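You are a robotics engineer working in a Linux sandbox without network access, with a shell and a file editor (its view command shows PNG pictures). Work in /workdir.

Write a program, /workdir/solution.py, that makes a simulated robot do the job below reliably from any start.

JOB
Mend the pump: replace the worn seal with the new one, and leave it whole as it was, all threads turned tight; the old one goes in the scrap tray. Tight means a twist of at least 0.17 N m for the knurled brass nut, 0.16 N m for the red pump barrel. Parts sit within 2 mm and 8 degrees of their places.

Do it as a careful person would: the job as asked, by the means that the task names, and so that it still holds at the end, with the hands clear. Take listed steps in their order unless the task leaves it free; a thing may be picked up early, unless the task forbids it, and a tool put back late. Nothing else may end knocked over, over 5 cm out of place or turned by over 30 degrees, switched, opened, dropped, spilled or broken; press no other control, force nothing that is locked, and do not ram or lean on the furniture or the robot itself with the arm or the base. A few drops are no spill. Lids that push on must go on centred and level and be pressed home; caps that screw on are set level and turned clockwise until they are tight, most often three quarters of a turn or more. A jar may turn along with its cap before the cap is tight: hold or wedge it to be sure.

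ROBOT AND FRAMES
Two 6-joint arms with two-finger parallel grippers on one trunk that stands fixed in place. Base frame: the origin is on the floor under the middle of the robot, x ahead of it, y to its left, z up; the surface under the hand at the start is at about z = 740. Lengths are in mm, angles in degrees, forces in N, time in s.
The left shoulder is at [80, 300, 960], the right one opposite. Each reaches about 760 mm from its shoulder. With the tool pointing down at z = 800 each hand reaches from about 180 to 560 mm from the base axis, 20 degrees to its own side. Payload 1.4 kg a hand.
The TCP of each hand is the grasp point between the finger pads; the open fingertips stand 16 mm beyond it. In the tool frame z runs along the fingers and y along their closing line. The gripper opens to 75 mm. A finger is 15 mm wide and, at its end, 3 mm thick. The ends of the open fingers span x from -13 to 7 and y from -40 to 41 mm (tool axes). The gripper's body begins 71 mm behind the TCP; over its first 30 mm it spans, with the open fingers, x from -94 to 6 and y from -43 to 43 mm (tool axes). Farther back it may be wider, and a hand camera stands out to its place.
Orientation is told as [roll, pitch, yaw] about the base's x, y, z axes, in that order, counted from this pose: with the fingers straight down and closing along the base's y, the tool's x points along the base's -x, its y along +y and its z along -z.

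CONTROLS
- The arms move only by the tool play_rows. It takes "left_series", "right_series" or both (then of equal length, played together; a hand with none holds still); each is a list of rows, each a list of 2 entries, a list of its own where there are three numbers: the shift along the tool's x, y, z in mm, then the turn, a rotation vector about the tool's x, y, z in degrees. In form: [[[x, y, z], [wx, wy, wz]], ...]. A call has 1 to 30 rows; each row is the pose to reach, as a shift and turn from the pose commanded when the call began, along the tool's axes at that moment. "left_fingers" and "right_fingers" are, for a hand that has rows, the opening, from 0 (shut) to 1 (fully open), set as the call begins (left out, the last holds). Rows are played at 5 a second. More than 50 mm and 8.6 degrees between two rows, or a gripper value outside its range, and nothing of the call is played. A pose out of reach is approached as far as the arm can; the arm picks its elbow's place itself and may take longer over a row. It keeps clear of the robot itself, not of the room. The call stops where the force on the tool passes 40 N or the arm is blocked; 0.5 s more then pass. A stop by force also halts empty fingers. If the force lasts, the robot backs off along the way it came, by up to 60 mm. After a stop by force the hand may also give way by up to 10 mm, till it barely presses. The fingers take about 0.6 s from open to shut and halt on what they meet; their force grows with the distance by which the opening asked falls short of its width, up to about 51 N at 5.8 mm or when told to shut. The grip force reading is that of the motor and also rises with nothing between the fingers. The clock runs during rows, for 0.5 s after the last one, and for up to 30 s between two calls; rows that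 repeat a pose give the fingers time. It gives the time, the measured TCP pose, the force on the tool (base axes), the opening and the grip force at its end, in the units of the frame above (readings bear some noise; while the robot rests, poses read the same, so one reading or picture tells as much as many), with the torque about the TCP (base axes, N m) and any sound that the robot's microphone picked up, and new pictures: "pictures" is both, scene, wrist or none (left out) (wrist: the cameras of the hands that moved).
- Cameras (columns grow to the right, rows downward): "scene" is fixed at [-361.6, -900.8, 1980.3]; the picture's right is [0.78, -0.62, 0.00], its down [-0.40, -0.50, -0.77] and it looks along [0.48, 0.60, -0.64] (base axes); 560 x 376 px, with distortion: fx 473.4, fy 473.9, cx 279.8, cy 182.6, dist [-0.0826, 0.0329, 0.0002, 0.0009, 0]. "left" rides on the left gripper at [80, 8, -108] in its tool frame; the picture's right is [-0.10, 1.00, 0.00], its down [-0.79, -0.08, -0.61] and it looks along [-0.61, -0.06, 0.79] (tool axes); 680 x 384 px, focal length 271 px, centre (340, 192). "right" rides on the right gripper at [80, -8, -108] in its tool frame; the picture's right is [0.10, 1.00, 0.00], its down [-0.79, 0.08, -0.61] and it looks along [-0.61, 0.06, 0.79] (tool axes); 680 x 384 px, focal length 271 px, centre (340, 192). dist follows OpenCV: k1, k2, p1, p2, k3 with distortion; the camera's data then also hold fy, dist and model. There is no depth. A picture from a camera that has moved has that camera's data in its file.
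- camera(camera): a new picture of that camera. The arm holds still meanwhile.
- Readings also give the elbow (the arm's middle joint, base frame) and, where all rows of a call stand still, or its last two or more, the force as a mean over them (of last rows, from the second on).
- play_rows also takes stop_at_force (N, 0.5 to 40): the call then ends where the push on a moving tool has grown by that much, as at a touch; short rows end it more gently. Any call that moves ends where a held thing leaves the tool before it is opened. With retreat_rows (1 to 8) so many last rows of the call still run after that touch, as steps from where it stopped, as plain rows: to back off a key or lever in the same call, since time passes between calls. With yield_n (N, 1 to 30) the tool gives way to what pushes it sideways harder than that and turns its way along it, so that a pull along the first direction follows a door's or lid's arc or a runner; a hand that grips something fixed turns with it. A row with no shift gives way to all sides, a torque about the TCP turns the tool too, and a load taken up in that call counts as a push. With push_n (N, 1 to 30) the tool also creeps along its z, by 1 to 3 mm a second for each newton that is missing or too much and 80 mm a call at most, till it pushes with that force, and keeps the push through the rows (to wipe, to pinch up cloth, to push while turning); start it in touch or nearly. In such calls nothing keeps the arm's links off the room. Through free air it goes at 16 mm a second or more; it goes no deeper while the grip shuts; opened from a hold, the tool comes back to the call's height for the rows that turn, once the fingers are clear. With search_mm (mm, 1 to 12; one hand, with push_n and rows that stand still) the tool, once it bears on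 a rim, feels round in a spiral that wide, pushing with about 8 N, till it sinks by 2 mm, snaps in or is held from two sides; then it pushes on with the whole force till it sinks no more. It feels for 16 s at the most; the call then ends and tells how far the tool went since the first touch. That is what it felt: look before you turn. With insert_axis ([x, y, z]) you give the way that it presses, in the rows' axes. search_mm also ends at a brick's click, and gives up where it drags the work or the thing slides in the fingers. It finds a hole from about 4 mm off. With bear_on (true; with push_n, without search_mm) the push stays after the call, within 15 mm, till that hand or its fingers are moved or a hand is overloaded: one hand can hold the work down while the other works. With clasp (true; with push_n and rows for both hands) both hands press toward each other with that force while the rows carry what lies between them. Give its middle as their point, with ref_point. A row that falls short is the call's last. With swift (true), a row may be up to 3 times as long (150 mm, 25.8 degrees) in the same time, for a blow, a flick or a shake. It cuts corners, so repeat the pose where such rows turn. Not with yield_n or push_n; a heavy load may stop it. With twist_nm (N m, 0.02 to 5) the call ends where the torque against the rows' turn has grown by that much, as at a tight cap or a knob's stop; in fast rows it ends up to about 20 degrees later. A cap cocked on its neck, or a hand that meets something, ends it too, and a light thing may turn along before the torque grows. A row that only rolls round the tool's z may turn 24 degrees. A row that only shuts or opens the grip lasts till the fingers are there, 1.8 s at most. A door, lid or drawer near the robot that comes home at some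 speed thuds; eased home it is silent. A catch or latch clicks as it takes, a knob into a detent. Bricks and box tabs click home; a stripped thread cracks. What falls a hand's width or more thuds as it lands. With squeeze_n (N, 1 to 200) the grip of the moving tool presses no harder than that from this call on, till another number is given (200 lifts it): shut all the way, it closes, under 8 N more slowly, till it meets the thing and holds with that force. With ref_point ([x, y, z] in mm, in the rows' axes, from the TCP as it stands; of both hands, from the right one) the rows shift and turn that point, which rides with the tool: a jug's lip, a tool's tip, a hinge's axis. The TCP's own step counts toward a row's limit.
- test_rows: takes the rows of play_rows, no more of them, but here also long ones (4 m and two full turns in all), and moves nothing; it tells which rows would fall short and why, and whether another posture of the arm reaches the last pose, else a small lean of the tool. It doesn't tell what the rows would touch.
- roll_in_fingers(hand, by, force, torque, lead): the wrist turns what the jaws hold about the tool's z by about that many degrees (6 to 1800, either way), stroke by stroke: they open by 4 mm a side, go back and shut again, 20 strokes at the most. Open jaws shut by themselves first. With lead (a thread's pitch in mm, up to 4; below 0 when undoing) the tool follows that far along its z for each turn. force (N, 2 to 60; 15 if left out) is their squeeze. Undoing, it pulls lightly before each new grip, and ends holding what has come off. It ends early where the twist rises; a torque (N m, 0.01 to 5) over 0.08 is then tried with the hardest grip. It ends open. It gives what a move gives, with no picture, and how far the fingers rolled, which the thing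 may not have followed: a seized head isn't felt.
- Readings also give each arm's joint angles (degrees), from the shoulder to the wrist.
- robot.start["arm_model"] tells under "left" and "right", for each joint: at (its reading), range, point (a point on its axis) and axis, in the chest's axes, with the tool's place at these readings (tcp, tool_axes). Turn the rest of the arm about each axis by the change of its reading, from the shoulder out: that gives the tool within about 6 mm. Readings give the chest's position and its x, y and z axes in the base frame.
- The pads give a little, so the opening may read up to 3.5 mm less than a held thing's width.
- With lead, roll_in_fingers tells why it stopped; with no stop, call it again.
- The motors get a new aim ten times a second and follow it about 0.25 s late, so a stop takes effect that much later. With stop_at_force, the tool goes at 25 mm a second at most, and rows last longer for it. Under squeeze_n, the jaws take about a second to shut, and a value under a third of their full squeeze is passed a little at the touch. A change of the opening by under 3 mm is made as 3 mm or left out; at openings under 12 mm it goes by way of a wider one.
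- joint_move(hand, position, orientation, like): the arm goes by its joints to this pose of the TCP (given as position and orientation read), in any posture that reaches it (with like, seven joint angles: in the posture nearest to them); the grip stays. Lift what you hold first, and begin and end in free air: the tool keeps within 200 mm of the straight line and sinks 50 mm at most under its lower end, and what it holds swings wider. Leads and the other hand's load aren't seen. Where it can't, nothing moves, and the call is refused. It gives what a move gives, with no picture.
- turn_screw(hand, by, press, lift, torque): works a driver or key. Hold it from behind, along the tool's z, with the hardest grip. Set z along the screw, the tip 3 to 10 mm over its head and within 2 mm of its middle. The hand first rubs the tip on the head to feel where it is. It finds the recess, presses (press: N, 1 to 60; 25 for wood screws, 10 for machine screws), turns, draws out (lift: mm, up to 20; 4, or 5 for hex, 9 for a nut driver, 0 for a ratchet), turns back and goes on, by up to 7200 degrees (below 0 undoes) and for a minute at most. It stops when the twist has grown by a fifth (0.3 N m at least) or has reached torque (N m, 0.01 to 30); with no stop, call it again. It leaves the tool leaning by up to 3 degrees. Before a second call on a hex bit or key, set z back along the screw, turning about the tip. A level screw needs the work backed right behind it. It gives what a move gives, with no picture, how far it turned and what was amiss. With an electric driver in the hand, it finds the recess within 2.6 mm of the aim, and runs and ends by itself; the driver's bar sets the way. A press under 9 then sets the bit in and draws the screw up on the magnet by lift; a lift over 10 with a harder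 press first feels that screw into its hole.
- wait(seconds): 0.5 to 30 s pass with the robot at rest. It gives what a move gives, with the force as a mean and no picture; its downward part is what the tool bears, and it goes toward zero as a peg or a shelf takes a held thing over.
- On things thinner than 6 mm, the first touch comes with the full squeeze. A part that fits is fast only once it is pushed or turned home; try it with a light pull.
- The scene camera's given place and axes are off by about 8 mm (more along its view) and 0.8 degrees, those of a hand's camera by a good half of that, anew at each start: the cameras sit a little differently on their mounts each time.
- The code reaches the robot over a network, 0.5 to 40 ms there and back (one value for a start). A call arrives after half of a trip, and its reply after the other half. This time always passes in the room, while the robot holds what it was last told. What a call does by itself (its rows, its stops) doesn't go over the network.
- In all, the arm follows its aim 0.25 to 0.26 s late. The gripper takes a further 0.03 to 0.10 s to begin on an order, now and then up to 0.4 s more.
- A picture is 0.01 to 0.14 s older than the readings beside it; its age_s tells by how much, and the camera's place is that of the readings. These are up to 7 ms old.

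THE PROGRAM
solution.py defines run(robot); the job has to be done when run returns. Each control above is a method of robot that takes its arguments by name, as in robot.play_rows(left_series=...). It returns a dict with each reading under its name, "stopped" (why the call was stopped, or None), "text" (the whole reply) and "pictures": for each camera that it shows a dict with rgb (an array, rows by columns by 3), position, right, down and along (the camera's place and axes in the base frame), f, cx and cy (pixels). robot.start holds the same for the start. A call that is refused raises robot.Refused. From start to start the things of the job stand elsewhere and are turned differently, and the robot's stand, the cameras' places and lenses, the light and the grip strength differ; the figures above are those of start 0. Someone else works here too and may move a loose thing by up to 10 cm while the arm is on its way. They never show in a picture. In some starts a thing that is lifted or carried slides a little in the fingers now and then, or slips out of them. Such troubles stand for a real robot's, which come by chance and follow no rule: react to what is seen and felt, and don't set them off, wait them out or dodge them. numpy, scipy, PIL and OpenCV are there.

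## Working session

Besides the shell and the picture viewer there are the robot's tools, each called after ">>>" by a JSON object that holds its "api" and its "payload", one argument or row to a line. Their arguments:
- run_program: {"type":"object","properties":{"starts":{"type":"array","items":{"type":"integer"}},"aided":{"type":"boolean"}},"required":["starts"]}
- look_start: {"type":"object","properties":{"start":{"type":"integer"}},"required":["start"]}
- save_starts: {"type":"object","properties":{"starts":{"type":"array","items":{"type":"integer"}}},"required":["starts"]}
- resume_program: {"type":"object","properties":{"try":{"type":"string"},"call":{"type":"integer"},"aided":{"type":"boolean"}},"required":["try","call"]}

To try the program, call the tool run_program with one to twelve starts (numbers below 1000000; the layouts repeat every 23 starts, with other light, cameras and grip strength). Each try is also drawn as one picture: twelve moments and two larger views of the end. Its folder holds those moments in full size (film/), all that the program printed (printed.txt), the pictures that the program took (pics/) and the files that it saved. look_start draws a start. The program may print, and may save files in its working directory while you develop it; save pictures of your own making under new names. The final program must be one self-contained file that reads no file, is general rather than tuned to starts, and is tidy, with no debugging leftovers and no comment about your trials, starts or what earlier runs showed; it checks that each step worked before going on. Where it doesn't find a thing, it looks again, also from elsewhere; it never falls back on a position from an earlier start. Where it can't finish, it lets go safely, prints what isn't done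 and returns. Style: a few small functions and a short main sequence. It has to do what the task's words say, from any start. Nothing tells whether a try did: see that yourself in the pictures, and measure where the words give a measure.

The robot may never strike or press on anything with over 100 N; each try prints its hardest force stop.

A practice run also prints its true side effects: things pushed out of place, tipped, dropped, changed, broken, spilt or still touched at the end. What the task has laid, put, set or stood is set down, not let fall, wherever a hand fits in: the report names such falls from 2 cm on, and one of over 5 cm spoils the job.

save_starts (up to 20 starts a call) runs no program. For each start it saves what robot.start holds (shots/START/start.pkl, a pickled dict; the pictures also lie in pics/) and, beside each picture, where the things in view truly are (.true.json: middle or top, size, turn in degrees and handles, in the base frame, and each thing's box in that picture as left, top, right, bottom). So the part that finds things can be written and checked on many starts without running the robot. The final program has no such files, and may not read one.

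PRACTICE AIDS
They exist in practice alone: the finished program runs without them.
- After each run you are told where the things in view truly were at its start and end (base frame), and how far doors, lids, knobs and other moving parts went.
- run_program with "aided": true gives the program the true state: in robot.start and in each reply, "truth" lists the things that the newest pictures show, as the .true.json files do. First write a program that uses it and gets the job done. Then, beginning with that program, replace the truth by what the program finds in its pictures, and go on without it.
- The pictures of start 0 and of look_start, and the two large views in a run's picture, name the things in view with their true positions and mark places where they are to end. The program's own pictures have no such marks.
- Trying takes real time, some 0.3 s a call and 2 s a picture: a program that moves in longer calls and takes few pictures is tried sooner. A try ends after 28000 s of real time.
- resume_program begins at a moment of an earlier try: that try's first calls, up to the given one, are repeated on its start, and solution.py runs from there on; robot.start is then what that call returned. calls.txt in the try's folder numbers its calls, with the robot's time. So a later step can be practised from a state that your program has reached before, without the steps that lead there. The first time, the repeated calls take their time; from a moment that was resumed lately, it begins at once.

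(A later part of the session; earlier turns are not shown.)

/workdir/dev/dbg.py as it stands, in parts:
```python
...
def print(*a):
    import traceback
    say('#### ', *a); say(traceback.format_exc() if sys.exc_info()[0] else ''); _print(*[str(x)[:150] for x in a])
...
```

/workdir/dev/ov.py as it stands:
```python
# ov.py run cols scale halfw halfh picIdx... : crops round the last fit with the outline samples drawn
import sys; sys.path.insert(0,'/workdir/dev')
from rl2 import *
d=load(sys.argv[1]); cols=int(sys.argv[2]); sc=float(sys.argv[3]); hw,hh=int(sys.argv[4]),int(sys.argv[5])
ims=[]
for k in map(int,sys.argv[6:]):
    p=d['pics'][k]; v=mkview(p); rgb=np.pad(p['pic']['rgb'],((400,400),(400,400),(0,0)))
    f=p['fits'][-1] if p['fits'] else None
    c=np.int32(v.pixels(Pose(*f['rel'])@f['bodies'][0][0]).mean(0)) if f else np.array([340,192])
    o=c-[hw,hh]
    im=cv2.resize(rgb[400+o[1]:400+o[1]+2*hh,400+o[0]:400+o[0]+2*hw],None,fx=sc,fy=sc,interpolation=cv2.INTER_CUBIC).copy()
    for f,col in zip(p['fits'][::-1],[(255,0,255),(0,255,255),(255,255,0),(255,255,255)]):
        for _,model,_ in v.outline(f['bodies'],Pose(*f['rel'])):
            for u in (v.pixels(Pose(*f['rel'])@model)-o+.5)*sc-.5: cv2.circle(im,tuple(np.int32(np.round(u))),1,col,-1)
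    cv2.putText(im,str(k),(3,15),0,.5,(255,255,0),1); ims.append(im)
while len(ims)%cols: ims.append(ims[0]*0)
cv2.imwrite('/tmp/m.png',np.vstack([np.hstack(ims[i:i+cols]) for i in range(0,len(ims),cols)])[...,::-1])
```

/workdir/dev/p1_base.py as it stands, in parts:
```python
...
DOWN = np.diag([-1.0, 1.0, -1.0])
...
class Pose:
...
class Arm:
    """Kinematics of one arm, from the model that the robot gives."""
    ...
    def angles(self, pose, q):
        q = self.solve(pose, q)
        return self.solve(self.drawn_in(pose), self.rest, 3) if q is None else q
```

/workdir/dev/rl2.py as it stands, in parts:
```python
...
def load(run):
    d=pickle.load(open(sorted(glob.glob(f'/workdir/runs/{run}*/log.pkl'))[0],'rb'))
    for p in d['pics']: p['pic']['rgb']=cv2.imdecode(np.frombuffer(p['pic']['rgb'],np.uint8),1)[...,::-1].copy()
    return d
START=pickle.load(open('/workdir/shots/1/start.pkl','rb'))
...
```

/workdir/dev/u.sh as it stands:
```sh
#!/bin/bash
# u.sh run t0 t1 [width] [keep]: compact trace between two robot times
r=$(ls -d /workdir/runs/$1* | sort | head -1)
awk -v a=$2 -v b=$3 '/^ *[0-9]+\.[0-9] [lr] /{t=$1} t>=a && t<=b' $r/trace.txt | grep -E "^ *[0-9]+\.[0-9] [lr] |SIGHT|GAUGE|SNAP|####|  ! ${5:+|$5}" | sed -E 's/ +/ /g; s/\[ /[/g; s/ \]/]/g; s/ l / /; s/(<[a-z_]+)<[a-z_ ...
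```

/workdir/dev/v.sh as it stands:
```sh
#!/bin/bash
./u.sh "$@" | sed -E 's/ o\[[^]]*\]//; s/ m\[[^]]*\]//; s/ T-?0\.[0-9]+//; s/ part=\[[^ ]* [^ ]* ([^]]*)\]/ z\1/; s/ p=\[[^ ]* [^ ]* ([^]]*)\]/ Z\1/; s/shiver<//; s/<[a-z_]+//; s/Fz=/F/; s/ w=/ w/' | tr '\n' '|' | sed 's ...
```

```bash
cd /workdir/dev; ./v.sh 034_start0 555 662; echo; ./v.sh 034_start0 897 1030; ./v.sh 034_start7 757 792
```

```text
 555.7 go F-3.3 w21.0 z161.1|==== SNAP slip_on spreader 555.7| 559.8 r go Z952.7 F-1.6 w0.0
 SIGHT [2.01 -1.39 160.94] tilt [-0.18 -0.2] T 476, 204, 911.0 t2| 563.2 settle F-0.1 w21.0 z154.3
 SIGHT [-0.15 1.57 154.12] tilt [0.18 0.21] T 474, 207, 904.0 t1| 566.4 trim F0.1 w21.0 z143.
 SIGHT [-1.18 -1.16 145.62] tilt [-0.14 1.28] T 475, 204, 894.0 t1| 569.7 trim F0.7 w21.0 z145.1
 SIGHT [0.53 -1.51 145.19] tilt [-0.01 0.85] T 477, 203, 893.0 t1| 573.0 trim F-0.3 w21.0 z145.1
 SIGHT [-0.7 0.01 144.87] tilt [0.57 1.05] T 476, 205, 893.0 t0| 576.2 trim F0.1 w21.0 z144.8
 SIGHT [0.39 -0.54 144.82] tilt [0.55 0.75] T 477, 204, 893.0 t1| 578.1 sink F0.6 w21.0 z140.4| 581.2 trim F0.2 w21.0 z141.4
 SIGHT [0.49 -1.16 141.4] tilt [0.71 1.05] T 477, 204, 889.0 t0| 582.1 press F1.1 w21.0 z141.4| 582.8 go F1.5 w21.0 z130.6| 584.6 go F6.0 w21.0 z116.9| 585.5 go F8.4 w21.0 z117.7| 586.2 go F8.5 w21.0 z118.4| 586.9 go F6.7 w21.0 z118.3| 587.8 relax F2.9 w21.0 z119.1| 588.7 release Z887. F1.0 w45.0| 589.5 go Z887. F-1.0 w45.0| 590.4 go Z914.9 F-3.6 w45.0| 592.1 go Z916.5 F2.4 w45.0| 592.8 r go Z953.7 F-2.0 w0.0| GAUGE spreader 118.15 T 477, 205, 866.0 t0| 597.1 r go Z955.3 F-0.9 w0.0|==== SNAP put_on nut 597.1| 597.9 go Z913.8 F-1.4 w45.0| 601.0 go Z819.1 F3.7 w45.0| 602.7 go Z768. F2.8 w45.0| 604.5 go Z756.7 F20.8 w44.8| 605.6 pick Z756.5 F19.2 w24.5| 606.6 grip Z756.5 F20.8 w22.5| 608.1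 go F-5.7 w22.5 z43.4| 609.7 go F-4.3 w22.5 z158.7| 612.2 go F-2.1 w22.5 z160.6|==== SNAP slip_on nut 612.2| 616.4 r go Z953.8 F-0.4 w0.0
 SIGHT [0.96 0.77 161.97] tilt [-0.12 -0.26] T 477, 206, 907.0 t0| 619.8 settle F-0.9 w22.5 z154.8
 SIGHT [-0.65 3.12 154.1] tilt [0.27 0.22] T 475, 208, 899.0 t0| 623.1 trim F-0.4 w22.5 z142.1
 SIGHT [1.08 -0.94 141.47] tilt [-0.57 1.15] T 476, 204, 888.0 t1| 626.3 trim F0.4 w22.5 z141.3
 SIGHT [-0.72 -0.81 141.64] tilt [-0.35 1.35] T 475, 204, 887.0 t1| 629.6 trim F-0.5 w22.5 z140.5
 SIGHT [1.6 -0.05 139.91] tilt [-0.05 0.93] T 477, 205, 886.0 t1| 632.9 trim F-1.5 w22.5 z139.8
 SIGHT [1.38 -0.03 139.95] tilt [0.07 0.9] T 477, 205, 886.0 t1| 636.1 trim F-3.2 w22.5 z138.5
 SIGHT [1.04 0.11 139.09] tilt [0.17 0.8] T 477, 205, 884.0 t0| 639.4 trim F0.0 w22.5 z139.
 SIGHT [1.11 0.02 138.99] tilt [0.07 0.81] T 477, 205, 884.0 t0| 642.7 trim F-0.5 w22.5 z139.1| 644.4 sink F-0.1 w22.5 z138.8| 647.5 trim F-1.0 w22.5 z139.
 SIGHT [1.06 0.13 139.05] tilt [0.28 0.75] T 477, 205, 884.0 t0| 648.4 press F-0.2 w22.2 z139.1| 649.1 go F7.0 w22.2 z138.8| 649.8 go F2.2 w22.2 z139.1| 650.5 go F2.5 w22.2 z139.| 654.5 r go Z954.8 F1.3 w0.0| 659.0 go F1.1 w22.0 z137.7| 660.1 go F-11.1 w22.0 z139.6| 661.3 go F3.1 w22.0 z138.7|==== SNAP screw_down nut 661.3|

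 897.2 go F-3.3 w33.5 z159.4|==== SNAP slip_on barrel 897.2| 901.3 r go Z955.1 F-5.2 w0.0
 SIGHT [-1.68 -1.28 159.82] tilt [0.56 0.23] T 476, 203, 965.0 t1| 904.8 settle F-1.0 w33.5 z154.1| 907.9 settle F-1.3 w33.5 z154.4
 SIGHT [-2.86 -0.3 154.32] tilt [-0.01 0.27] T 475, 205, 959.0 t1| 911.4 trim F-0.5 w33.5 z124.8
 SIGHT [-3.63 -0.38 124.08] tilt [1.29 3.31] T 478, 205, 931.0 t3| 914.7 trim F0.9 w33.5 z121.4
 SIGHT [-1.69 -0.63 121.57] tilt [1.36 2.76] T 479, 204, 928.0 t3| 918.1 trim F-1.3 w33.5 z118.3
 SIGHT [-1.96 -0.62 117.19] tilt [1.34 2.9] T 479, 204, 924.0 t3| 921.5 trim F-0.7 w33.5 z116.
 SIGHT [-1.92 -0.71 116.74] tilt [1.56 2.74] T 479, 204, 924.0 t3| 925.0 trim F1.3 w33.5 z115.1
 SIGHT [-1.86 -1.07 115.03] tilt [1.71 2.49] T 479, 204, 922.0 t3| 928.4 trim F-1.0 w33.5 z111.9
 SIGHT [-1.94 -0.52 111.91] tilt [1.64 2.54] T 479, 204, 919.0 t3| 931.9 trim F-1.2 w33.5 z109.3| 933.6 sink F-0.9 w33.5 z109.1| 936.7 trim F-0.1 w33.5 z106.5
 SIGHT [-2.11 -0.3 106.66] tilt [1.72 2.3] T 478, 204, 913.0 t3| 937.7 relax F-0.2 w33.5 z106.4| 938.4 slip_on F-0.1 w33.5 z106.5| 939.8 go F0.4 w33.5 z115.3| 942.0 go F-0.8 w33.5 z162.5| 942.7 r go Z955.4 F-2.9 w0.0
 SIGHT [-0.57 0.93 162.75] tilt [-0.98 0.1] T 476, 207, 968.0 t1| 946.2 settle F-0.7 w33.5 z153.1| 949.3 settle F-1.9 w33.5 z152.4| 952.5 settle F-3.0 w33.5 z152.3
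 SIGHT [-3.37 0.81 153.14] tilt [0.25 0.62] T 474, 206, 958.0 t1| 955.9 trim F1.4 w33.5 z127.
 SIGHT [-2.31 1.22 128.32] tilt [0.8 2.44] T 477, 205, 933.0 t3| 959.3 trim F0.8 w33.5 z125.8
 SIGHT [-2.49 0.26 125.32] tilt [0.89 2.47] T 477, 205, 930.0 t3| 962.7 trim F-0.4 w33.5 z122.3
 SIGHT [-1.89 -1.93 120.99] tilt [1.5 2.34] T 478, 204, 928.0 t2| 966.1 trim F-1.0 w33.5 z117.4
 SIGHT [-1.76 -0.72 116.85] tilt [1.33 2.4] T 478, 205, 924.0 t2| 969.5 trim F-0.4 w33.5 z115.5
 SIGHT [-0.87 0.28 116.9] tilt [1.03 1.95] T 478, 205, 923.0 t2| 972.9 trim F0.4 w33.5 z115.1
 SIGHT [-1.38 -0.18 114.71] tilt [1.07 2.04] T 478, 205, 921.0 t2| 976.3 trim F-0.1 w33.5 z112.| 978.0 sink F0.2 w33.5 z111.3| 981.1 trim F-2.1 w33.5 z108.1
 SIGHT [-1.34 0.25 108.89] tilt [0.95 1.74] T 478, 205, 914.0 t2|==== SNAP lower_barrel 981.1| 983.1 sink F-0.6 w33.5 z103.5| 986.2 trim F0.7 w33.5 z102.
 SIGHT [-2.27 0.46 100.36] tilt [1.28 2.7] T 478, 205, 907.0 t2| 987.2 press F-0.5 w33.5 z100.2| 987.9 go F-0.2 w33.5 z87.| 988.6 go F-1.7 w33.5 z90.8| 989.4 go F-0.5 w33.5 z91.1| 990.9 go F1.6 w33.5 z65.1
 SIGHT [-0.97 0.01 66.34] tilt [-0.14 -0.24] T 476, 206, 872.0 t1| 994.2 settle F-1.2 w33.5 z60.| 997.4 settle F-1.3 w33.5 z62.8|1000.5 settle F-0.7 w33.5 z61.5
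 SIGHT [-0.61 0.77 60.78] tilt [0.01 -0.12] T 476, 206, 867.0 t0|1003.9 settle F-0.3 w33.5 z61.6|1007.0 settle F-1.1 w33.5 z61.6|1010.1 settle F-2.8 w33.5 z62.2
 SIGHT [-1.2 0.47 62.56] tilt [0.16 0.34] T 476, 206, 868.0 t0|1012.1 sink F1.3 w33.5 z58.|1015.2 trim F-1.0 w33.5 z56.6
 SIGHT [-2.16 -0.52 56.57] tilt [0.02 0.78] T 476, 205, 862.0 t1|1016.2 press F-0.9 w33.5 z56.6|1016.9 go F9.4 w33.5 z54.7|1017.7 go F4.5 w33.8 z52.8|1018.4 go F2.9 w33.5 z52.6|1022.3 r go Z954. F1.7 w0.0|1027.2 go F0.2 w33.5 z50.2|1028.4 go F-12.3 w33.5 z52.5|1029.5 go F-0.5 w33.5 z51.1|==== SNAP screw_down barrel 1029.5|
 757.4 go F-2.6 w23.9 z161.|==== SNAP slip_on nut 757.4| 760.9 r go Z952.8 F-5.3 w0.0
 SIGHT [1.99 2.66 159.35] tilt [-0.21 0.34] T 479, 108, 903.0 t2| 764.3 settle F-1.6 w23.9 z153.
 SIGHT [-0.49 1.96 152.78] tilt [0.18 0.44] T 476, 107, 897.0 t3| 767.6 trim F0.3 w23.9 z144.
 SIGHT [-0.19 -0.01 143.96] tilt [-0.12 1.1] T 477, 105, 888.0 t3| 770.8 trim F-0.2 w23.9 z143.1
 SIGHT [0.09 1.27 142.46] tilt [0.04 1.15] T 477, 106, 887.0 t3| 774.1 trim F-1.2 w23.8 z140.2
 SIGHT [-0.14 0.11 140.59] tilt [-0.44 1.24] T 477, 105, 884.0 t0| 775.9 sink F-1.1 w23.8 z140.3| 779.0 trim F-1.3 w23.8 z140.5
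 SIGHT [-0.04 0.08 140.53] tilt [-0.48 1.27] T 477, 105, 884.0 t0| 780.4 press F-1.1 w23.6 z140.5| 781.1 go F7.9 w23.6 z140.2| 781.8 go F4.8 w23.6 z140.4| 782.5 go F4.5 w23.6 z140.3| 786.1 r go Z957.2 F1.0 w0.0| 789.2 go F0.5 w23.6 z139.8| 790.3 go F-6.7 w23.6 z141.2| 791.4 go F5.5 w23.4 z140.5|==== SNAP screw_down nut 791.4|
```

```bash
cd /workdir/dev; cat e12.py; grep -l "search_mm" ../runs/*/solution.py; for r in $(grep -l "search_mm" ../runs/*/solution.py); do d=$(dirname $r); grep -n -i -E "feel|spiral|sank|sink|search|first touch" $d/trace.txt $d/printed.txt 2>/dev/null | cut -c1-260 | head; done
```

```text
def main(robot):
    bench = restore(robot, S); hand = bench.hand; part = SEAL; opening = 14
    bench.survey(part)
    frame, hold = bench.approach(bench.poses[part].p, [grasp(part.tips, l, part.aside) for l in LEANS], opening, part)
    over = lambda z: Pose(bench.poses[part].p + UP * z, frame.R)
    bench.travel(over(65) @ hold, opening); bench.recheck(part)
    hand.go(over(20) @ hold, mm=15); bench.recheck(part, close=True)
    hand.settle(over(12) @ hold); bench.recheck(part, close=True)
    hand.go(over(-6) @ hold, mm=4)
    hand.look()
    hand.grip(part, hold, part.squeeze)
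    hand.look()
    hand.go(over(50) @ hold, mm=12); hand.look(); del bench.poses[part]
    snap(bench, 'lifted')
    hold = grasp(part.tips, 22, part.aside)
    bench.travel(bench.on_axis(STUD_TOP + 14) @ hand.hold)
    bench.locate(1)
    hand.settle(bench.on_axis(STUD_TOP + 5) @ hand.hold)
    bench.locate(1)
    snap(bench, 'over stud')
    axis = (hand.as_true(hand.aim).R.T @ -UP).tolist()
    hand.play([hand.aim] * 3, push_n=6, search_mm=4, insert_axis=axis)
    print(robot.last['text'][-900:])
    bench.locate(1)
    hand.play([hand.aim] * 2)
    bench.locate(1)
../runs/016_start1/solution.py
../runs/016_start1/trace.txt:6:         search scrap tray 0.75 [372. -34.] 0 truth ([358.0, -49.0, 751.0], 162.0, 0)
../runs/016_start1/trace.txt:7:         search barrel 0.76 [380. 368.] -80 truth ([393.0, 369.0, 804.0], 62.0, 0)
../runs/016_start1/trace.txt:8:         search nut 1.0 [298.67 113.33] -90 truth ([300.0, 111.0, 744.0], -125.0, 0)
../runs/016_start1/trace.txt:9:         search spreader 1.0 [320. 190.] -90 truth ([319.0, 190.0, 748.0], -92.0, 0)
../runs/016_start1/trace.txt:10:         search scrap tray 0.75 [372. -34.] 0 truth ([358.0, -49.0, 751.0], 162.0, 0)
../runs/016_start1/trace.txt:15:         search scrap tray 1.0 [368. -52.] -20 truth ([358.0, -49.0, 751.0], 162.0, 0)
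../runs/016_start1/trace.txt:16:         search new seal 1.0 [540.   8.] -90 truth ([538.0, 7.0, 745.0], -40.0, 0)
../runs/016_start1/trace.txt:17:         search nut 0.47 [ 508. -244.] -90 truth ([300.0, 111.0, 744.0], -125.0, 0)
../runs/016_start1/trace.txt:18:         search spreader 0.92 [594.57  71.14] -90 truth ([319.0, 190.0, 748.0], -92.0, 0)
../runs/016_start1/trace.txt:19:         search scrap tray 1.0 [368. -52.] -20 truth ([358.0, -49.0, 751.0], 162.0, 0)
```

```bash
cd /workdir/dev; tail -22 ../runs/016_start1/trace.txt | cut -c1-260; tail -15 ../runs/016_start1/printed.txt | cut -c1-300
```

```text
 562.7 l go<travel<travel         p=[469.3  98.3 908.5] o=[ -0.  -21.3 -24.7] miss=[-0.1 -2.1  6.3] F=[7.4, -4.5, 1.5] Tz=0.09 w=1.6 g=30.1 part=[478.6 108.4 148.6]
         fit look 0.27 d [ 0.9  -0.46 -2.49] [0.03 2.45 0.  ]
       pic 8 locate hold [ 3.31 13.   20.08] [  0. -22.   0.] part [478.59 108.39 148.6 ] truth ([476.0, 99.0, 891.0], -67.0, 3)
         fit anchor 0.89 d [2.2  2.32 0.14] [-0.2  -0.31  0.32]
         error [-0.5   2.52  2.2 ] [ 0.03 -1.05  0.22] true [468.   95.5 908.4]
 564.0 l settle                   p=[469.7  96.1 906.7] o=[  0.  -21.1 -24.8] miss=[-0.4  0.1 -0.8] F=[-2.6, 0.6, -0.3] Tz=0.07 w=1.6 g=30.1 part=[478.9 106.2 146.8]
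         fit look 0.31 d [-2.36 -0.08  0.58] [0.22 1.71 0.  ]
       pic 9 locate hold [ 3.31 13.   20.08] [  0. -22.   0.] part [478.93 106.16 146.79] truth ([477.0, 99.0, 890.0], -67.0, 2)
         fit anchor 0.9 d [-0.34  0.29 -0.55] [0.12 0.04 0.06]
         error [-0.3   2.59  2.77] [-0.09 -1.09  0.16] true [469.9   96.16 907.27]
==== SNAP over stud 564.0
 581.9 l                          p=[472.   96.1 899.1] o=[ -3.2 -26.8 -24.7] miss=[-2.5  0.2  7.5] F=[-1.8, -0.8, 10.0] Tz=-0.06 w=1.6 g=30.3 part=[482.7 104.2 139. ]
       ! the left tool went since the first touch: [0.9, -0.7, -2.1]
         fit look 0.24 d [ 1.74 -0.68 -1.21] [0.11 2.04 0.  ]
       pic 10 locate hold [ 3.31 13.   20.08] [  0. -22.   0.] part [482.75 104.16 139.02] truth ([480.0, 97.0, 885.0], -66.0, 9)
         fit anchor 0.96 d [ 0.21  2.18 -1.95] [0.46 0.19 0.21]
         error [-1.09  1.73  4.79] [-0.56 -1.28 -0.04] true [471.18  95.22 901.08]
 582.9 l                          p=[471.4  95.1 901.1] o=[ -3.6 -27.3 -24.8] miss=[-2.7  0.3  7.5] F=[-3.2, -0.7, 10.0] Tz=-0.06 w=1.6 g=29.8 part=[482.3 103.  141. ]
         fit look 0.26 d [-1.98  0.45  0.31] [0.03 1.74 0.  ]
       pic 11 locate hold [ 3.31 13.   20.08] [  0. -22.   0.] part [482.3  102.97 141.02] truth ([480.0, 97.0, 885.0], -65.0, 9)
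         fit anchor 0.96 d [ 0.08 -0.01  0.  ] [-0.01 -0.02 -0.15]
         error [-1.06  1.71  4.79] [-0.55 -1.26  0.11] true [471.4   95.1  901.08]
left_elbow: [196.0, 236.0, 1190.1]
right_position: [308.7, -371.4, 933.3]
right_orientation: [0.4, -0.4, -0.2]
right_force: [3.9, 0.5, 1.0]
right_mean force: [3.92, 0.02, 0.43]
right_torque: [-0.05, -0.08, -0.06]
right_width: 74.9
right_gripper_force: 0.1
right_joint angles: [-14.0, 7.0, 0.0, 107.7, 64.9, 89.5, -13.7]
right_elbow: [111.0, -313.1, 1222.1]
left joints allow a turn about the tool's z of: [120.0, -120.0]
the left tool went since the first touch: [0.9, -0.7, -2.1]
chest position: [-0.2, 0.0, 960.2]
chest axes: [[1.0, 0.0, 0.0002], [0.0, 1.0, 0.0001], [-0.0002, -0.0001, 1.0]]
real 58 cpu 5 pics 12 last over stud
```

```bash
cd /workdir/dev; cat > tj.py <<'E'
from rl2 import *
def rows(run):
    d=pickle.load(open(f'/workdir/runs/{run}/log.pkl','rb')); arm=Arm(START,'left'); out=[]
    for e in d['log']:
        if e['side']!='left': continue
        r=e['r']
        if not any(k in e['tag'] for k in ('shiver','sink','go')): continue
        q=np.array(r['left_joint angles'])[arm.used]
        read=Pose(r['left_position'],Rotation.from_euler('xyz',r['left_orientation'],degrees=True).as_matrix()@DOWN)
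        out.append((r['time'],e['tag'],arm.angles(Pose(*e['aim']),q),arm.angles(read,q)))
    return out
if __name__=='__main__':
    R=rows(sys.argv[1]); t0,t1=map(float,sys.argv[2:4])
    for a,b in zip(R,R[1:]):
        if t0<=b[0]<=t1: print(b[0],b[1][:12].ljust(12),'asked',np.round(b[2]-a[3],2),'went',np.round(b[3]-a[3],2),'left',np.round(b[2]-b[3],2))
E
python tj.py 034_start7 615 647; python tj.py 034_start7 666 720; python tj.py 034_start22 458 485
```

```text
618.5 shiver<settl asked [ 0.3   0.41  0.9  -1.16  0.42 -0.17] went [ 0.11  0.46  1.14 -1.3   0.3  -0.06] left [ 0.19 -0.05 -0.25  0.14  0.12 -0.11]
621.8 shiver<trim< asked [ 0.    1.89 -0.   -0.47 -0.41  0.  ] went [-0.19  1.26  0.02 -0.45 -0.7  -0.04] left [ 0.19  0.64 -0.02 -0.02  0.3   0.04]
625.0 shiver<trim< asked [-0.    0.   -0.   -0.21  0.39  0.  ] went [ 0.    0.    0.25 -0.16  0.29  0.01] left [-0.    0.   -0.25 -0.05  0.1  -0.01]
628.2 shiver<trim< asked [ 0.    0.    0.   -0.33 -0.05 -0.  ] went [-0.11 -0.06  0.14 -0.58 -0.26 -0.04] left [ 0.11  0.07 -0.14  0.25  0.21  0.04]
631.5 shiver<trim< asked [-0.   -0.01  0.    0.25 -0.07 -0.  ] went [-0.16 -0.04  0.07  0.03 -0.14 -0.05] left [ 0.16  0.04 -0.07  0.22  0.07  0.05]
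634.7 shiver<trim< asked [ 0.   -0.01  0.    0.28 -0.34  0.  ] went [-0.15  0.01  0.11  0.14 -0.51 -0.03] left [ 0.15 -0.01 -0.11  0.15  0.17  0.03]
638.0 shiver<trim< asked [ 0.   -0.    0.    0.01 -0.28 -0.  ] went [-0.16  0.09  0.01 -0.04 -0.47 -0.15] left [ 0.16 -0.09 -0.01  0.04  0.19  0.15]
641.2 shiver<trim< asked [ 0.   -0.    0.   -0.02 -0.18  0.  ] went [-0.17 -0.06  0.03  0.09 -0.46 -0.07] left [ 0.17  0.06 -0.03 -0.12  0.28  0.07]
642.9 sink<land<sl asked [ 0.17  1.08 -0.03 -0.11  0.28  0.07] went [ 0.04  0.35 -0.17  0.01 -0.07 -0.05] left [ 0.13  0.74  0.14 -0.12  0.35  0.12]
646.1 shiver<trim< asked [ 0.   -0.    0.   -0.03  0.24 -0.  ] went [-0.14 -0.17  0.18 -0.27 -0.16 -0.15] left [ 0.14  0.16 -0.18  0.24  0.4   0.15]
666.7 shiver<settl asked [ 0.24 -0.4  -0.05 -2.3   0.6  -0.1 ] went [-0.02 -0.29  0.01 -2.14  0.41 -0.34] left [ 0.27 -0.11 -0.05 -0.16  0.2   0.24]
670.0 shiver<trim< asked [-0.    2.09 -0.   -0.8   0.21 -0.  ] went [-0.16  1.61 -0.21 -0.35  0.04 -0.04] left [ 0.16  0.47  0.2  -0.45  0.18  0.04]
673.2 shiver<trim< asked [ 0.    0.03  0.   -0.85 -0.14  0.  ] went [-0.21 -0.15  0.48 -1.07 -0.33 -0.18] left [ 0.21  0.18 -0.48  0.22  0.19  0.18]
676.5 shiver<trim< asked [ 0.   -0.02  0.    0.14 -0.21  0.  ] went [-0.12  0.01  0.07  0.14 -0.31 -0.1 ] left [ 0.12 -0.03 -0.07 -0.    0.1   0.1 ]
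679.7 shiver<trim< asked [ 0.   -0.01  0.   -0.11 -0.37  0.  ] went [-0.19  0.05 -0.08 -0.13 -0.85 -0.2 ] left [ 0.19 -0.05  0.08  0.01  0.48  0.2 ]
683.0 shiver<trim< asked [-0.   -0.01  0.    0.08  0.07  0.  ] went [-0.22 -0.05 -0.01  0.15 -0.38 -0.11] left [ 0.22  0.03  0.02 -0.07  0.45  0.11]
686.2 shiver<trim< asked [ 0.   -0.01  0.   -0.01 -0.03  0.  ] went [-0.08  0.06  0.31 -0.14 -0.3  -0.06] left [ 0.08 -0.07 -0.31  0.13  0.27  0.06]
689.5 shiver<trim< asked [ 0.    0.01  0.   -0.09  0.05 -0.  ] went [-0.26 -0.01  0.08 -0.26 -0.28 -0.08] left [ 0.26  0.01 -0.08  0.17  0.33  0.08]
691.2 sink<land<sl asked [ 0.26  1.12 -0.08  0.17  0.33  0.08] went [-0.02  0.08 -0.03  0.04 -0.03 -0.01] left [ 0.28  1.04 -0.05  0.13  0.36  0.08]
694.3 shiver<trim< asked [-0.   -0.   -0.    0.13  0.33 -0.  ] went [-0.05 -0.13  0.17 -0.03  0.01  0.05] left [ 0.05  0.13 -0.17  0.16  0.31 -0.05]
697.0 go<swing<sli asked [ 1.42 -1.62 -2.09  2.38  2.67  1.52] went [ 0.92 -0.43 -1.97  2.49  1.84  1.19] left [ 0.49 -1.18 -0.11 -0.11  0.84  0.33]
697.9 go<slide<sli asked [ 0.49 -1.27 -1.56  1.42  0.84  0.33] went [ 0.01 -0.06 -1.16  1.32 -0.03  0.02] left [ 0.48 -1.21 -0.41  0.1   0.87  0.31]
702.0 shiver<settl asked [ 0.67 -0.99  2.3  -2.3   0.72 -0.01] went [ 0.45 -1.01  2.61 -2.19  0.46 -0.19] left [ 0.22  0.02 -0.3  -0.1   0.26  0.18]
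705.2 shiver<trim< asked [-0.    2.06 -0.   -0.97  0.67 -0.  ] went [-0.09  1.56 -0.2  -0.89  0.45 -0.04] left [ 0.09  0.5   0.2  -0.08  0.22  0.04]
708.5 shiver<trim< asked [-0.   -0.    0.   -0.08  0.08  0.  ] went [-0.1  -0.05  0.11 -0.21 -0.09 -0.11] left [ 0.1   0.04 -0.11  0.13  0.17  0.11]
711.7 shiver<trim< asked [ 0.   -0.02  0.    0.13 -0.13  0.  ] went [-0.24  0.04 -0.03  0.19 -0.35 -0.22] left [ 0.24 -0.06  0.04 -0.06  0.22  0.22]
715.0 shiver<trim< asked [ 0.   -0.02  0.   -0.03 -0.39 -0.  ] went [-0.14 -0.05  0.28 -0.35 -0.71 -0.06] left [ 0.14  0.04 -0.28  0.31  0.32  0.06]
718.2 shiver<trim< asked [-0.   -0.01  0.    0.22 -0.   -0.  ] went [-0.12  0.06 -0.12  0.16 -0.35 -0.01] left [ 0.12 -0.07  0.12  0.06  0.35  0.01]
461.0 shiver<settl asked [ 0.15 -1.41  4.46 -3.42  0.02 -0.26] went [ 0.18 -0.96  4.15 -3.23 -0.08 -0.31] left [-0.04 -0.46  0.31 -0.19  0.1   0.05]
464.3 shiver<trim< asked [-0.    1.55 -0.01 -0.38  0.42 -0.  ] went [ 0.08  1.39 -0.47 -0.1   0.31  0.14] left [-0.08  0.16  0.47 -0.28  0.11 -0.14]
467.6 shiver<trim< asked [ 0.   -0.01  0.   -0.03  0.24  0.  ] went [ 0.04  0.09 -0.12  0.14  0.35  0.25] left [-0.04 -0.1   0.12 -0.17 -0.11 -0.25]
470.9 shiver<trim< asked [ 0.   -0.01  0.    0.01 -0.14 -0.  ] went [ 0.06  0.03  0.05  0.01 -0.08  0.16] left [-0.06 -0.04 -0.05 -0.01 -0.06 -0.16]
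474.1 shiver<trim< asked [ 0.   -0.01  0.    0.08 -0.08 -0.  ] went [ 0.09  0.04 -0.24  0.31 -0.01  0.1 ] left [-0.09 -0.05  0.24 -0.23 -0.08 -0.1 ]
477.4 shiver<trim< asked [-0.    0.    0.   -0.08  0.31 -0.  ] went [-0.07  0.05 -0.18  0.23  0.37 -0.05] left [ 0.07 -0.05  0.18 -0.32 -0.06  0.05]
479.3 sink<land<sl asked [ 0.07  1.12  0.17 -0.31 -0.06  0.05] went [ 0.02  0.3   0.26 -0.14 -0.01  0.05] left [ 0.05  0.82 -0.08 -0.18 -0.05 -0.  ]
484.4 shiver<trim< asked [ 0.   -0.    0.   -0.26 -0.06  0.  ] went [-0.11  0.13 -0.57  0.41 -0.1  -0.01] left [ 0.11 -0.13  0.58 -0.67  0.04  0.01]
```

```bash
cd /workdir/dev; grep -n -E "squeeze|opening|2[4-9]\.[0-9]|, 2[4-9]\b" e1[3-9].py e2[0-4].py | cut -c1-190 | head -40; for r in 017 018 019 020 021 022 023 024 025; do echo $r $(grep -E "^ *[0-9]+\.[0-9] l " ../runs/${r}_start1/trace.txt | grep -o "w=[0-9.]*" | uniq | tr '\n' ' ' | cut -c1-260); done
```

```text
e13.py:2:    bench = restore(robot, S); hand = bench.hand; part = SEAL; opening = 14
e13.py:4:    frame, hold = bench.approach(bench.poses[part].p, [grasp(part.tips, l, part.aside) for l in LEANS], opening, part)
e13.py:6:    bench.travel(over(25) @ hold, opening); bench.recheck(part, close=True)
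e13.py:15:    hand.play([hand.aim] * 2, 0, squeeze_n=3); hand.look()
e13.py:16:    hand.play([hand.aim] * 2, 0, squeeze_n=10); hand.look()
e13.py:17:    hand.play([hand.aim] * 2, 0, squeeze_n=30); hand.look()
e14.py:2:    bench = restore(robot, S); hand = bench.hand; part = SEAL; opening = 46
e14.py:4:    frame, hold = bench.approach(bench.poses[part].p, [grasp(part.tips, l) for l in LEANS], opening, part)
e14.py:6:    bench.travel(over(25) @ hold, opening); bench.recheck(part, close=True)
e17.py:2:    bench = restore(robot, S); hand = bench.hand; part = SEAL; opening = 46
e17.py:4:    frame, hold = bench.approach(bench.poses[part].p, [grasp(part.tips, l) for l in LEANS], opening, part)
e17.py:6:    bench.travel(over(25) @ hold, opening); bench.recheck(part, close=True)
e17.py:10:        hand.play([hand.aim], 0, squeeze_n=sq); hand.play([hand.aim] * 4)
e17.py:11:        hand.play([hand.aim] * 3, 36, squeeze_n=200)
e17.py:12:    for w in (25.5, 25.5, 25.5):
e18.py:2:    bench = restore(robot, S); hand = bench.hand; part = SEAL; opening = 46
e18.py:4:    w.go(upright((290, -320, TABLE)) @ grasp(130, -6), opening=75); say('calibrated', w.calibrate(), w.gain)
e18.py:7:    frame, hold = bench.approach(bench.poses[part].p, [grasp(part.tips, l) for l in LEANS], opening, part)
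e18.py:9:    bench.travel(over(25) @ hold, opening); bench.recheck(part, close=True)
e18.py:13:    hand.play([hand.aim] * 2, 25.5, squeeze_n=200); hand.play([hand.aim], 0, squeeze_n=1)
e19.py:2:    bench = restore(robot, S); hand = bench.hand; part = SEAL; opening = 46
e19.py:4:    w.go(upright((290, -320, TABLE)) @ grasp(130, -6), opening=75); say('calibrated', w.calibrate(), w.gain)
e19.py:7:    frame, hold = bench.approach(bench.poses[part].p, [grasp(part.tips, l) for l in LEANS], opening, part)
e19.py:9:    bench.travel(over(25) @ hold, opening); bench.recheck(part, close=True)
e19.py:13:    hand.play([hand.aim] * 2, 25.5, squeeze_n=200); hand.play([hand.aim], 0, squeeze_n=1)
e19.py:27:    hand.play([hand.aim], 0, squeeze_n=12); o = bench.sight()
e19.py:29:    for d in (4, 8, 12, 16, 20, 25, 30):
e20.py:4:    w.go(upright((290, -320, TABLE)) @ grasp(130, -6), opening=75); say('calibrated', w.calibrate(), w.gain)
e21.py:3:    hand.play([hand.aim], 0, squeeze_n=200)
e22.py:3:    hand.play([hand.aim], 0, squeeze_n=200)
017 w=39.4 w=14.0 w=4.7 w=2.3 w=1.6
018 w=39.4 w=46.0 w=16.8
019 w=16.8 w=17.2 w=16.8 w=17.2 w=16.8 w=17.2 w=16.8 w=17.2 w=21.8
020 w=16.8
021 w=16.8
022 w=39.4 w=46.0 w=23.8 w=35.9 w=23.4 w=36.3 w=21.8 w=22.2 w=36.3 w=23.4 w=36.3 w=25.4 w=35.5 w=25.7 w=35.5 w=25.7
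023 w=39.4 w=46.0 w=43.3 w=21.1 w=0.8
024 w=39.4 w=46.0 w=25.4 w=28.1
025 w=39.4 w=46.0 w=25.4 w=28.1
```

```bash
cd /workdir/dev; awk '/^ *[0-9]+\.[0-9] [lr] /{t=$1} t>=600 && t<=664' ../runs/034_start7/trace.txt | grep -E "pic |grip|recheck" | sed -E 's/ +/ /g' | cut -c1-190 | awk 'NR<8 || NR>30'
```

```text
 pic 109 recheck<pick<fetch
 fit recheck 0.76 d [-0.97 -0.52 0.41] [ 0.56 0.24 -0. ]
 pic 110 recheck<pick<fetch
 fit recheck 0.77 d [ 1.02 0.08 -0.08] [0.72 0.3 0. ]
 605.8 l grip<pick<fetch p=[314.1 35.5 768.5] o=[ -0.3 -15. -45.4] miss=[-0.1 0.9 -0.4] F=[-0.5, 0.9, 0.0] Tz=-0.05 w=19.9 g=27.0
 pic 111 pick<fetch<put_on hold [ 1.01 -0.28 29.53] [ 0. -15.04 0. ] part [318.79 32.35 47.91] truth ([313.0, 29.0, 796.0], -118.0, 1)
 pic 112 fetch<put_on<persist hold [ 1.01 -0.28 29.53] [ 0. -15.04 0. ] part [481.45 110.46 161.45] truth ([476.0, 105.0, 911.0], -78.0, 1)
 pic 136 locate<press<push_home hold [ 1.45 -0.25 28.81] [ -0. -15.04 0. ] part [481.72 108.14 124.02] truth ([476.0, 105.0, 873.0], -74.0, 0)
 pic 137 locate<press<push_home hold [ 1.45 -0.25 28.81] [ -0. -15.04 0. ] part [481.92 109.16 124.12] truth ([476.0, 105.0, 873.0], -74.0, 0)
 pic 138 locate<press<push_home hold [ 1.45 -0.25 28.81] [ -0. -15.04 0. ] part [481.46 107.71 123.91] truth ([477.0, 105.0, 873.0], -74.0, 0)
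 pic 139 locate<press<push_home hold [ 1.45 -0.25 28.81] [ -0. -15.04 0. ] part [482.19 108.62 123.16] truth ([477.0, 105.0, 872.0], -74.0, 3)
 pic 140 locate<press<push_home hold [ 1.45 -0.25 28.81] [ -0. -15.04 0. ] part [481.44 109.8 120.94] truth ([477.0, 105.0, 872.0], -73.0, 4)
 pic 141 locate<press<push_home hold [ 2.35 -0.25 28.39] [ -0. -21.12 0. ] part [481.44 108.57 122.25] truth ([477.0, 105.0, 872.0], -73.0, 4)
 pic 142 locate<press<push_home hold [ 2.35 -0.25 28.39] [ -0. -21.12 0. ] part [479.81 107.37 117.71] truth ([477.0, 105.0, 872.0], -73.0, 4)
 pic 143 locate<watch<slip_on
 pic 144 locate<watch<slip_on
 pic 145 locate<sight<land hold [ 2.35 -0.25 28.39] [ -0. -21.12 0. ] part [479.88 111.11 160.08] truth ([466.0, 109.0, 899.0], -73.0, 8)
 pic 146 sight<land<slip_on
```

```bash
cd /workdir/dev; python ov.py 034_start7 3 3 60 55 132 133 134 136 141 144
```

```text
(no output)
```

View /tmp/m.png

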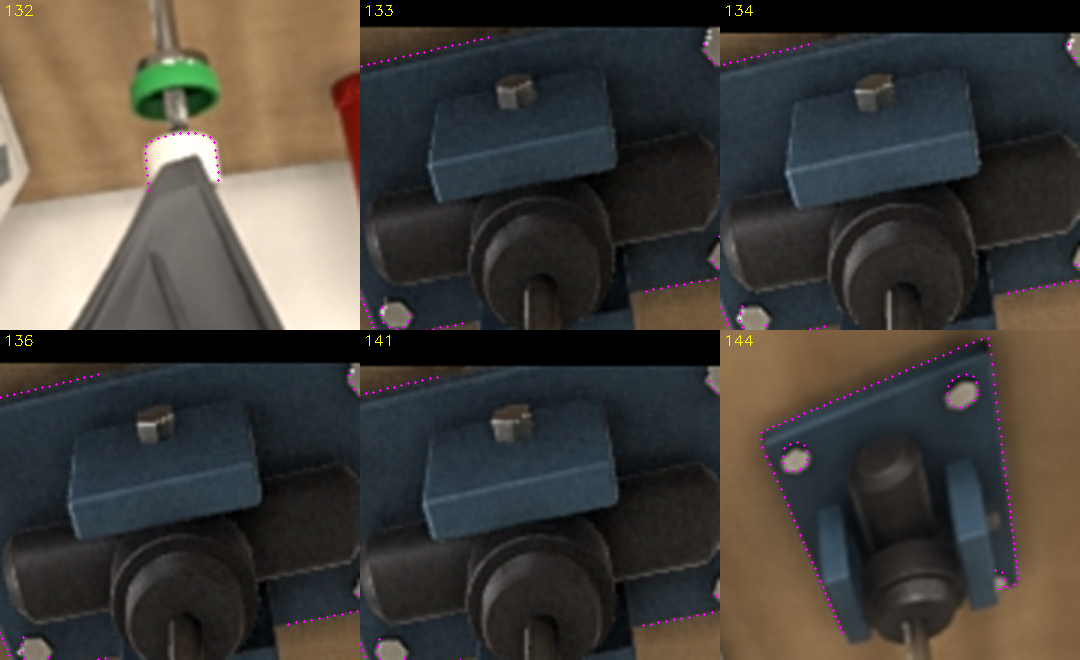

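```bash
cd /workdir/dev; for s in 0 2 22 7; do echo == $s; awk '/SNAP take_off worn/{f=1} /SNAP put_on new/{f=0} f' ../runs/034_start$s/trace.txt | grep -E "search|pic .*(recheck|set_down)|set_down" | sed -E 's/ +/ /g; s/ o=.*F=/ F=/; s/hold .* part/part/' | cut -c1-150; done
```

```text
== 0
 pic 52 recheck<scrap<take_off part [499.49 53.13 84.01] truth ([497.0, 63.0, 829.0], -115.0, 1)
 search scrap tray 1.0 [496. 40.] -40 truth ([501.0, 58.0, 751.0], -42.0, 0)
 pic 53 set_down<scrap<take_off part [495.16 37.01 35.91] truth ([494.0, 48.0, 781.0], -114.0, 0)
 415.0 l go<set_down<scrap p=[491.4 39.2 764.5] F=[1.5, 0.1, 4.4] Tz=-0.03 w=27.8 g=30.1 part=[495.6 36.3 8.7]
 415.9 l relax<set_down<scrap p=[491.6 39.3 765.4] F=[-1.4, 0.7, 1.2] Tz=0.0 w=27.8 g=30.1 part=[495.8 36.4 9.6]
 416.8 l release<set_down<scrap p=[491.8 39.5 765.6] F=[0.5, 0.8, 1.2] Tz=0.01 w=40.5 g=0.0
 418.4 l go<set_down<scrap p=[492. 42.7 813.4] F=[-5.0, 2.6, -2.7] Tz=0.04 w=40.8 g=0.2
 pic 54 recheck<set_down<scrap
== 2
 pic 63 recheck<scrap<take_off part [ 443.12 -124.34 88.49] truth ([440.0, -123.0, 832.0], -123.0, 7)
 search scrap tray 0.82 [ 444.8 -126.4] -80 truth ([432.0, -113.0, 751.0], 85.0, 0)
 pic 64 set_down<scrap<take_off part [ 444.94 -127.77 41.35] truth ([442.0, -126.0, 785.0], -123.0, 6)
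 496.6 l go<set_down<scrap p=[ 440.8 -124.3 764.9] F=[-5.3, 6.0, 4.2] Tz=0.0 w=27.4 g=26.7 part=[ 444.5 -128.5 8.9]
 497.8 l relax<set_down<scrap p=[ 440.9 -123.4 765.6] F=[-3.9, 5.0, 3.0] Tz=-0.02 w=27.4 g=26.2 part=[ 444.7 -127.6 9.6]
 499.1 l release<set_down<scrap p=[ 441.4 -123.2 766.2] F=[2.5, -2.6, 1.0] Tz=0.01 w=41.3 g=0.0
 500.8 l go<set_down<scrap p=[ 440.8 -119.7 815.2] F=[-7.1, 7.6, -0.6] Tz=-0.06 w=41.3 g=0.0
 pic 65 recheck<set_down<scrap
== 22
 pic 52 recheck<scrap<take_off part [401.86 58.45 85.68] truth ([402.0, 69.0, 831.0], -109.0, 1)
 search scrap tray 0.9 [414.29 49.71] -80 truth ([406.0, 65.0, 751.0], -84.0, 0)
 pic 53 set_down<scrap<take_off part [411.43 47.6 37.68] truth ([412.0, 58.0, 783.0], -110.0, 1)
 429.4 l go<set_down<scrap p=[408.5 49. 762.4] F=[-0.8, 1.7, 4.9] Tz=0.01 w=27.3 g=29.8 part=[411.4 46.8 5.8]
 430.3 l relax<set_down<scrap p=[408.5 49. 763.4] F=[0.6, -0.1, 0.2] Tz=-0.03 w=27.3 g=30.0 part=[411.4 46.8 6.8]
 431.2 l release<set_down<scrap p=[408.6 49.2 763.5] F=[0.7, -0.4, 0.4] Tz=-0.04 w=41.3 g=0.1
 432.7 l go<set_down<scrap p=[410.2 52.2 817.4] F=[-2.9, 1.6, -1.8] Tz=0.02 w=41.3 g=0.0
 pic 54 recheck<set_down<scrap
== 7
 pic 62 recheck<scrap<take_off part [405.76 -68.08 83.03] truth ([401.0, -70.0, 827.0], -129.0, 1)
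 search scrap tray 0.92 [424. -60.] -50 truth ([402.0, -56.0, 751.0], -56.0, 0)
 pic 63 set_down<scrap<take_off part [423.78 -61.22 37.85] truth ([420.0, -63.0, 783.0], -128.0, 2)
 443.5 l go<set_down<scrap p=[420.6 -57.3 764.9] F=[1.5, -3.7, 5.5] Tz=0.02 w=27.4 g=27.0 part=[423.2 -60. 8.3]
 444.4 l relax<set_down<scrap p=[420.6 -57.7 765.6] F=[1.3, -1.7, 1.6] Tz=0.01 w=27.4 g=27.4 part=[423.2 -60.4 9.1]
 445.3 l release<set_down<scrap p=[420.7 -58.7 765.7] F=[5.1, -4.9, 0.1] Tz=0.01 w=41.4 g=0.0
 447.0 l go<set_down<scrap p=[418.8 -55.3 813.6] F=[-6.9, 6.3, -2.5] Tz=0.01 w=41.4 g=0.1
 pic 64 recheck<set_down<scrap
```

```bash
cd /workdir/dev; python - <<'E'
from rl2 import *
ims=[]
for run,ks in (('034_start7',(1+3,62)),('034_start0',(52,)),('034_start22',(52,))):
    d=load(run)
    for k in ks: ims.append(cv2.resize(d['pics'][k]['pic']['rgb'],None,fx=.8,fy=.8,interpolation=cv2.INTER_AREA))
cv2.imwrite('/tmp/m.png',np.vstack([np.hstack(ims[:2]),np.hstack(ims[2:])])[...,::-1])
E
grep -h -A12 '"scrap tray"' ../shots/7/pics/*scene*.true.json | tr -d ' \n' | cut -c1-400; python -c "
import json,glob
for t in json.load(open(glob.glob('/workdir/shots/7/pics/*scene*.true.json')[0])) if isinstance(json.load(open(glob.glob('/workdir/shots/7/pics/*scene*.true.json')[0])),list) else json.load(open(glob.glob('/workdir/shots/7/pics/*scene*.true.json')[0])).get('things',[]): print(t)" | cut -c1-230
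```

```text
{"time_s":0.0,"things":[{"name":"newseal","centre":[539.0,-72.0,745.0],"size":[29.0,29.0,10.0],"yaw":-16.0,"tilt":0,"foot_top_z":[740.0,750.0],"box":[361,239,373,251]},{"name":"redpumpbarrel","centre":[477.0,105.0,854.0],"size":[35.0,35.0,128.0],"yaw":-90.0,"tilt":0,"foot_top_z":[790.0,918.0],"box":[282,165,299,214]},{"name":"scrap","top":[402.0,-56.0,744.0],"size":[69.0,94.0],"yaw":-56.0},{"name"
{'name': 'new seal', 'centre': [539.0, -72.0, 745.0], 'size': [29.0, 29.0, 10.0], 'yaw': -16.0, 'tilt': 0, 'foot_top_z': [740.0, 750.0], 'box': [361, 239, 373, 251]}
{'name': 'red pump barrel', 'centre': [477.0, 105.0, 854.0], 'size': [35.0, 35.0, 128.0], 'yaw': -90.0, 'tilt': 0, 'foot_top_z': [790.0, 918.0], 'box': [282, 165, 299, 214]}
{'name': 'scrap', 'top': [402.0, -56.0, 744.0], 'size': [69.0, 94.0], 'yaw': -56.0}
{'name': 'brush wheel', 'centre': [437.0, -290.0, 756.0], 'size': [33.0, 44.0, 33.0], 'yaw': -75.0, 'tilt': 0, 'foot_top_z': [740.0, 773.0]}
{'name': 'brush wheel', 'centre': [517.0, -300.0, 756.0], 'size': [33.0, 44.0, 33.0], 'yaw': -84.0, 'tilt': 0, 'foot_top_z': [740.0, 773.0]}
{'name': 'front orange clip', 'centre': [432.0, -433.0, 776.0], 'handles': [[425.0, -433.0, 778.0]], 'moves': 'turns', 'axis': [0.0, -1.0, 0.0], 'pivot': [445.0, -433.0, 774.0], 'now': 80.0, 'shut_open': [0.0, 80.0], 'box': [492, 
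{'name': 'paddle wheel', 'centre': [512.0, -235.0, 756.0], 'size': [33.0, 44.0, 33.0], 'yaw': -100.0, 'tilt': 0, 'foot_top_z': [740.0, 773.0]}
{'name': 'black handle', 'centre': [470.0, -180.0, 751.0], 'size': [22.0, 89.0, 23.0], 'yaw': -86.0, 'tilt': 0, 'foot_top_z': [740.0, 763.0]}
{'name': 'blue cleaner tub', 'centre': [461.0, -425.0, 764.0], 'size': [150.0, 66.0, 48.0], 'yaw': -90.0, 'tilt': 0, 'foot_top_z': [740.0, 788.0], 'box': [459, 323, 554, 380]}
{'name': 'back orange clip', 'centre': [512.0, -433.0, 776.0], 'handles': [[519.0, -433.0, 777.0]], 'moves': 'turns', 'axis': [0.0, 1.0, 0.0], 'pivot': [499.0, -433.0, 774.0], 'now': 80.0, 'shut_open': [0.0, 80.0], 'box': [511, 33
{'name': 'yellow sponge', 'centre': [437.0, -550.0, 767.0], 'size': [20.0, 36.0, 54.0], 'yaw': -76.0, 'tilt': 0, 'foot_top_z': [740.0, 794.0]}
{'name': 'scrap tray', 'centre': [402.0, -56.0, 751.0], 'size': [75.0, 100.0, 22.0], 'yaw': -56.0, 'tilt': 0, 'foot_top_z': [740.0, 762.0], 'box': [304, 254, 343, 302]}
{'name': 'leaflet', 'centre': [677.0, 188.0, 873.0], 'size': [420.0, 193.0, 265.0], 'yaw': -99.0, 'tilt': 0, 'foot_top_z': [740.0, 1005.0], 'box': [241, 36, 409, 228]}
{'name': 'leaflet', 'centre': [726.0, -425.0, 873.0], 'size': [420.0, 193.0, 265.0], 'yaw': -90.0, 'tilt': 0, 'foot_top_z': [740.0, 1005.0], 'box': [483, 132, 572, 335]}
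{'name': 'clear cleaner lid', 'centre': [517.0, -615.0, 758.0], 'size': [156.0, 50.0, 37.0], 'yaw': -87.0, 'tilt': 0, 'foot_top_z': [740.0, 777.0]}
```

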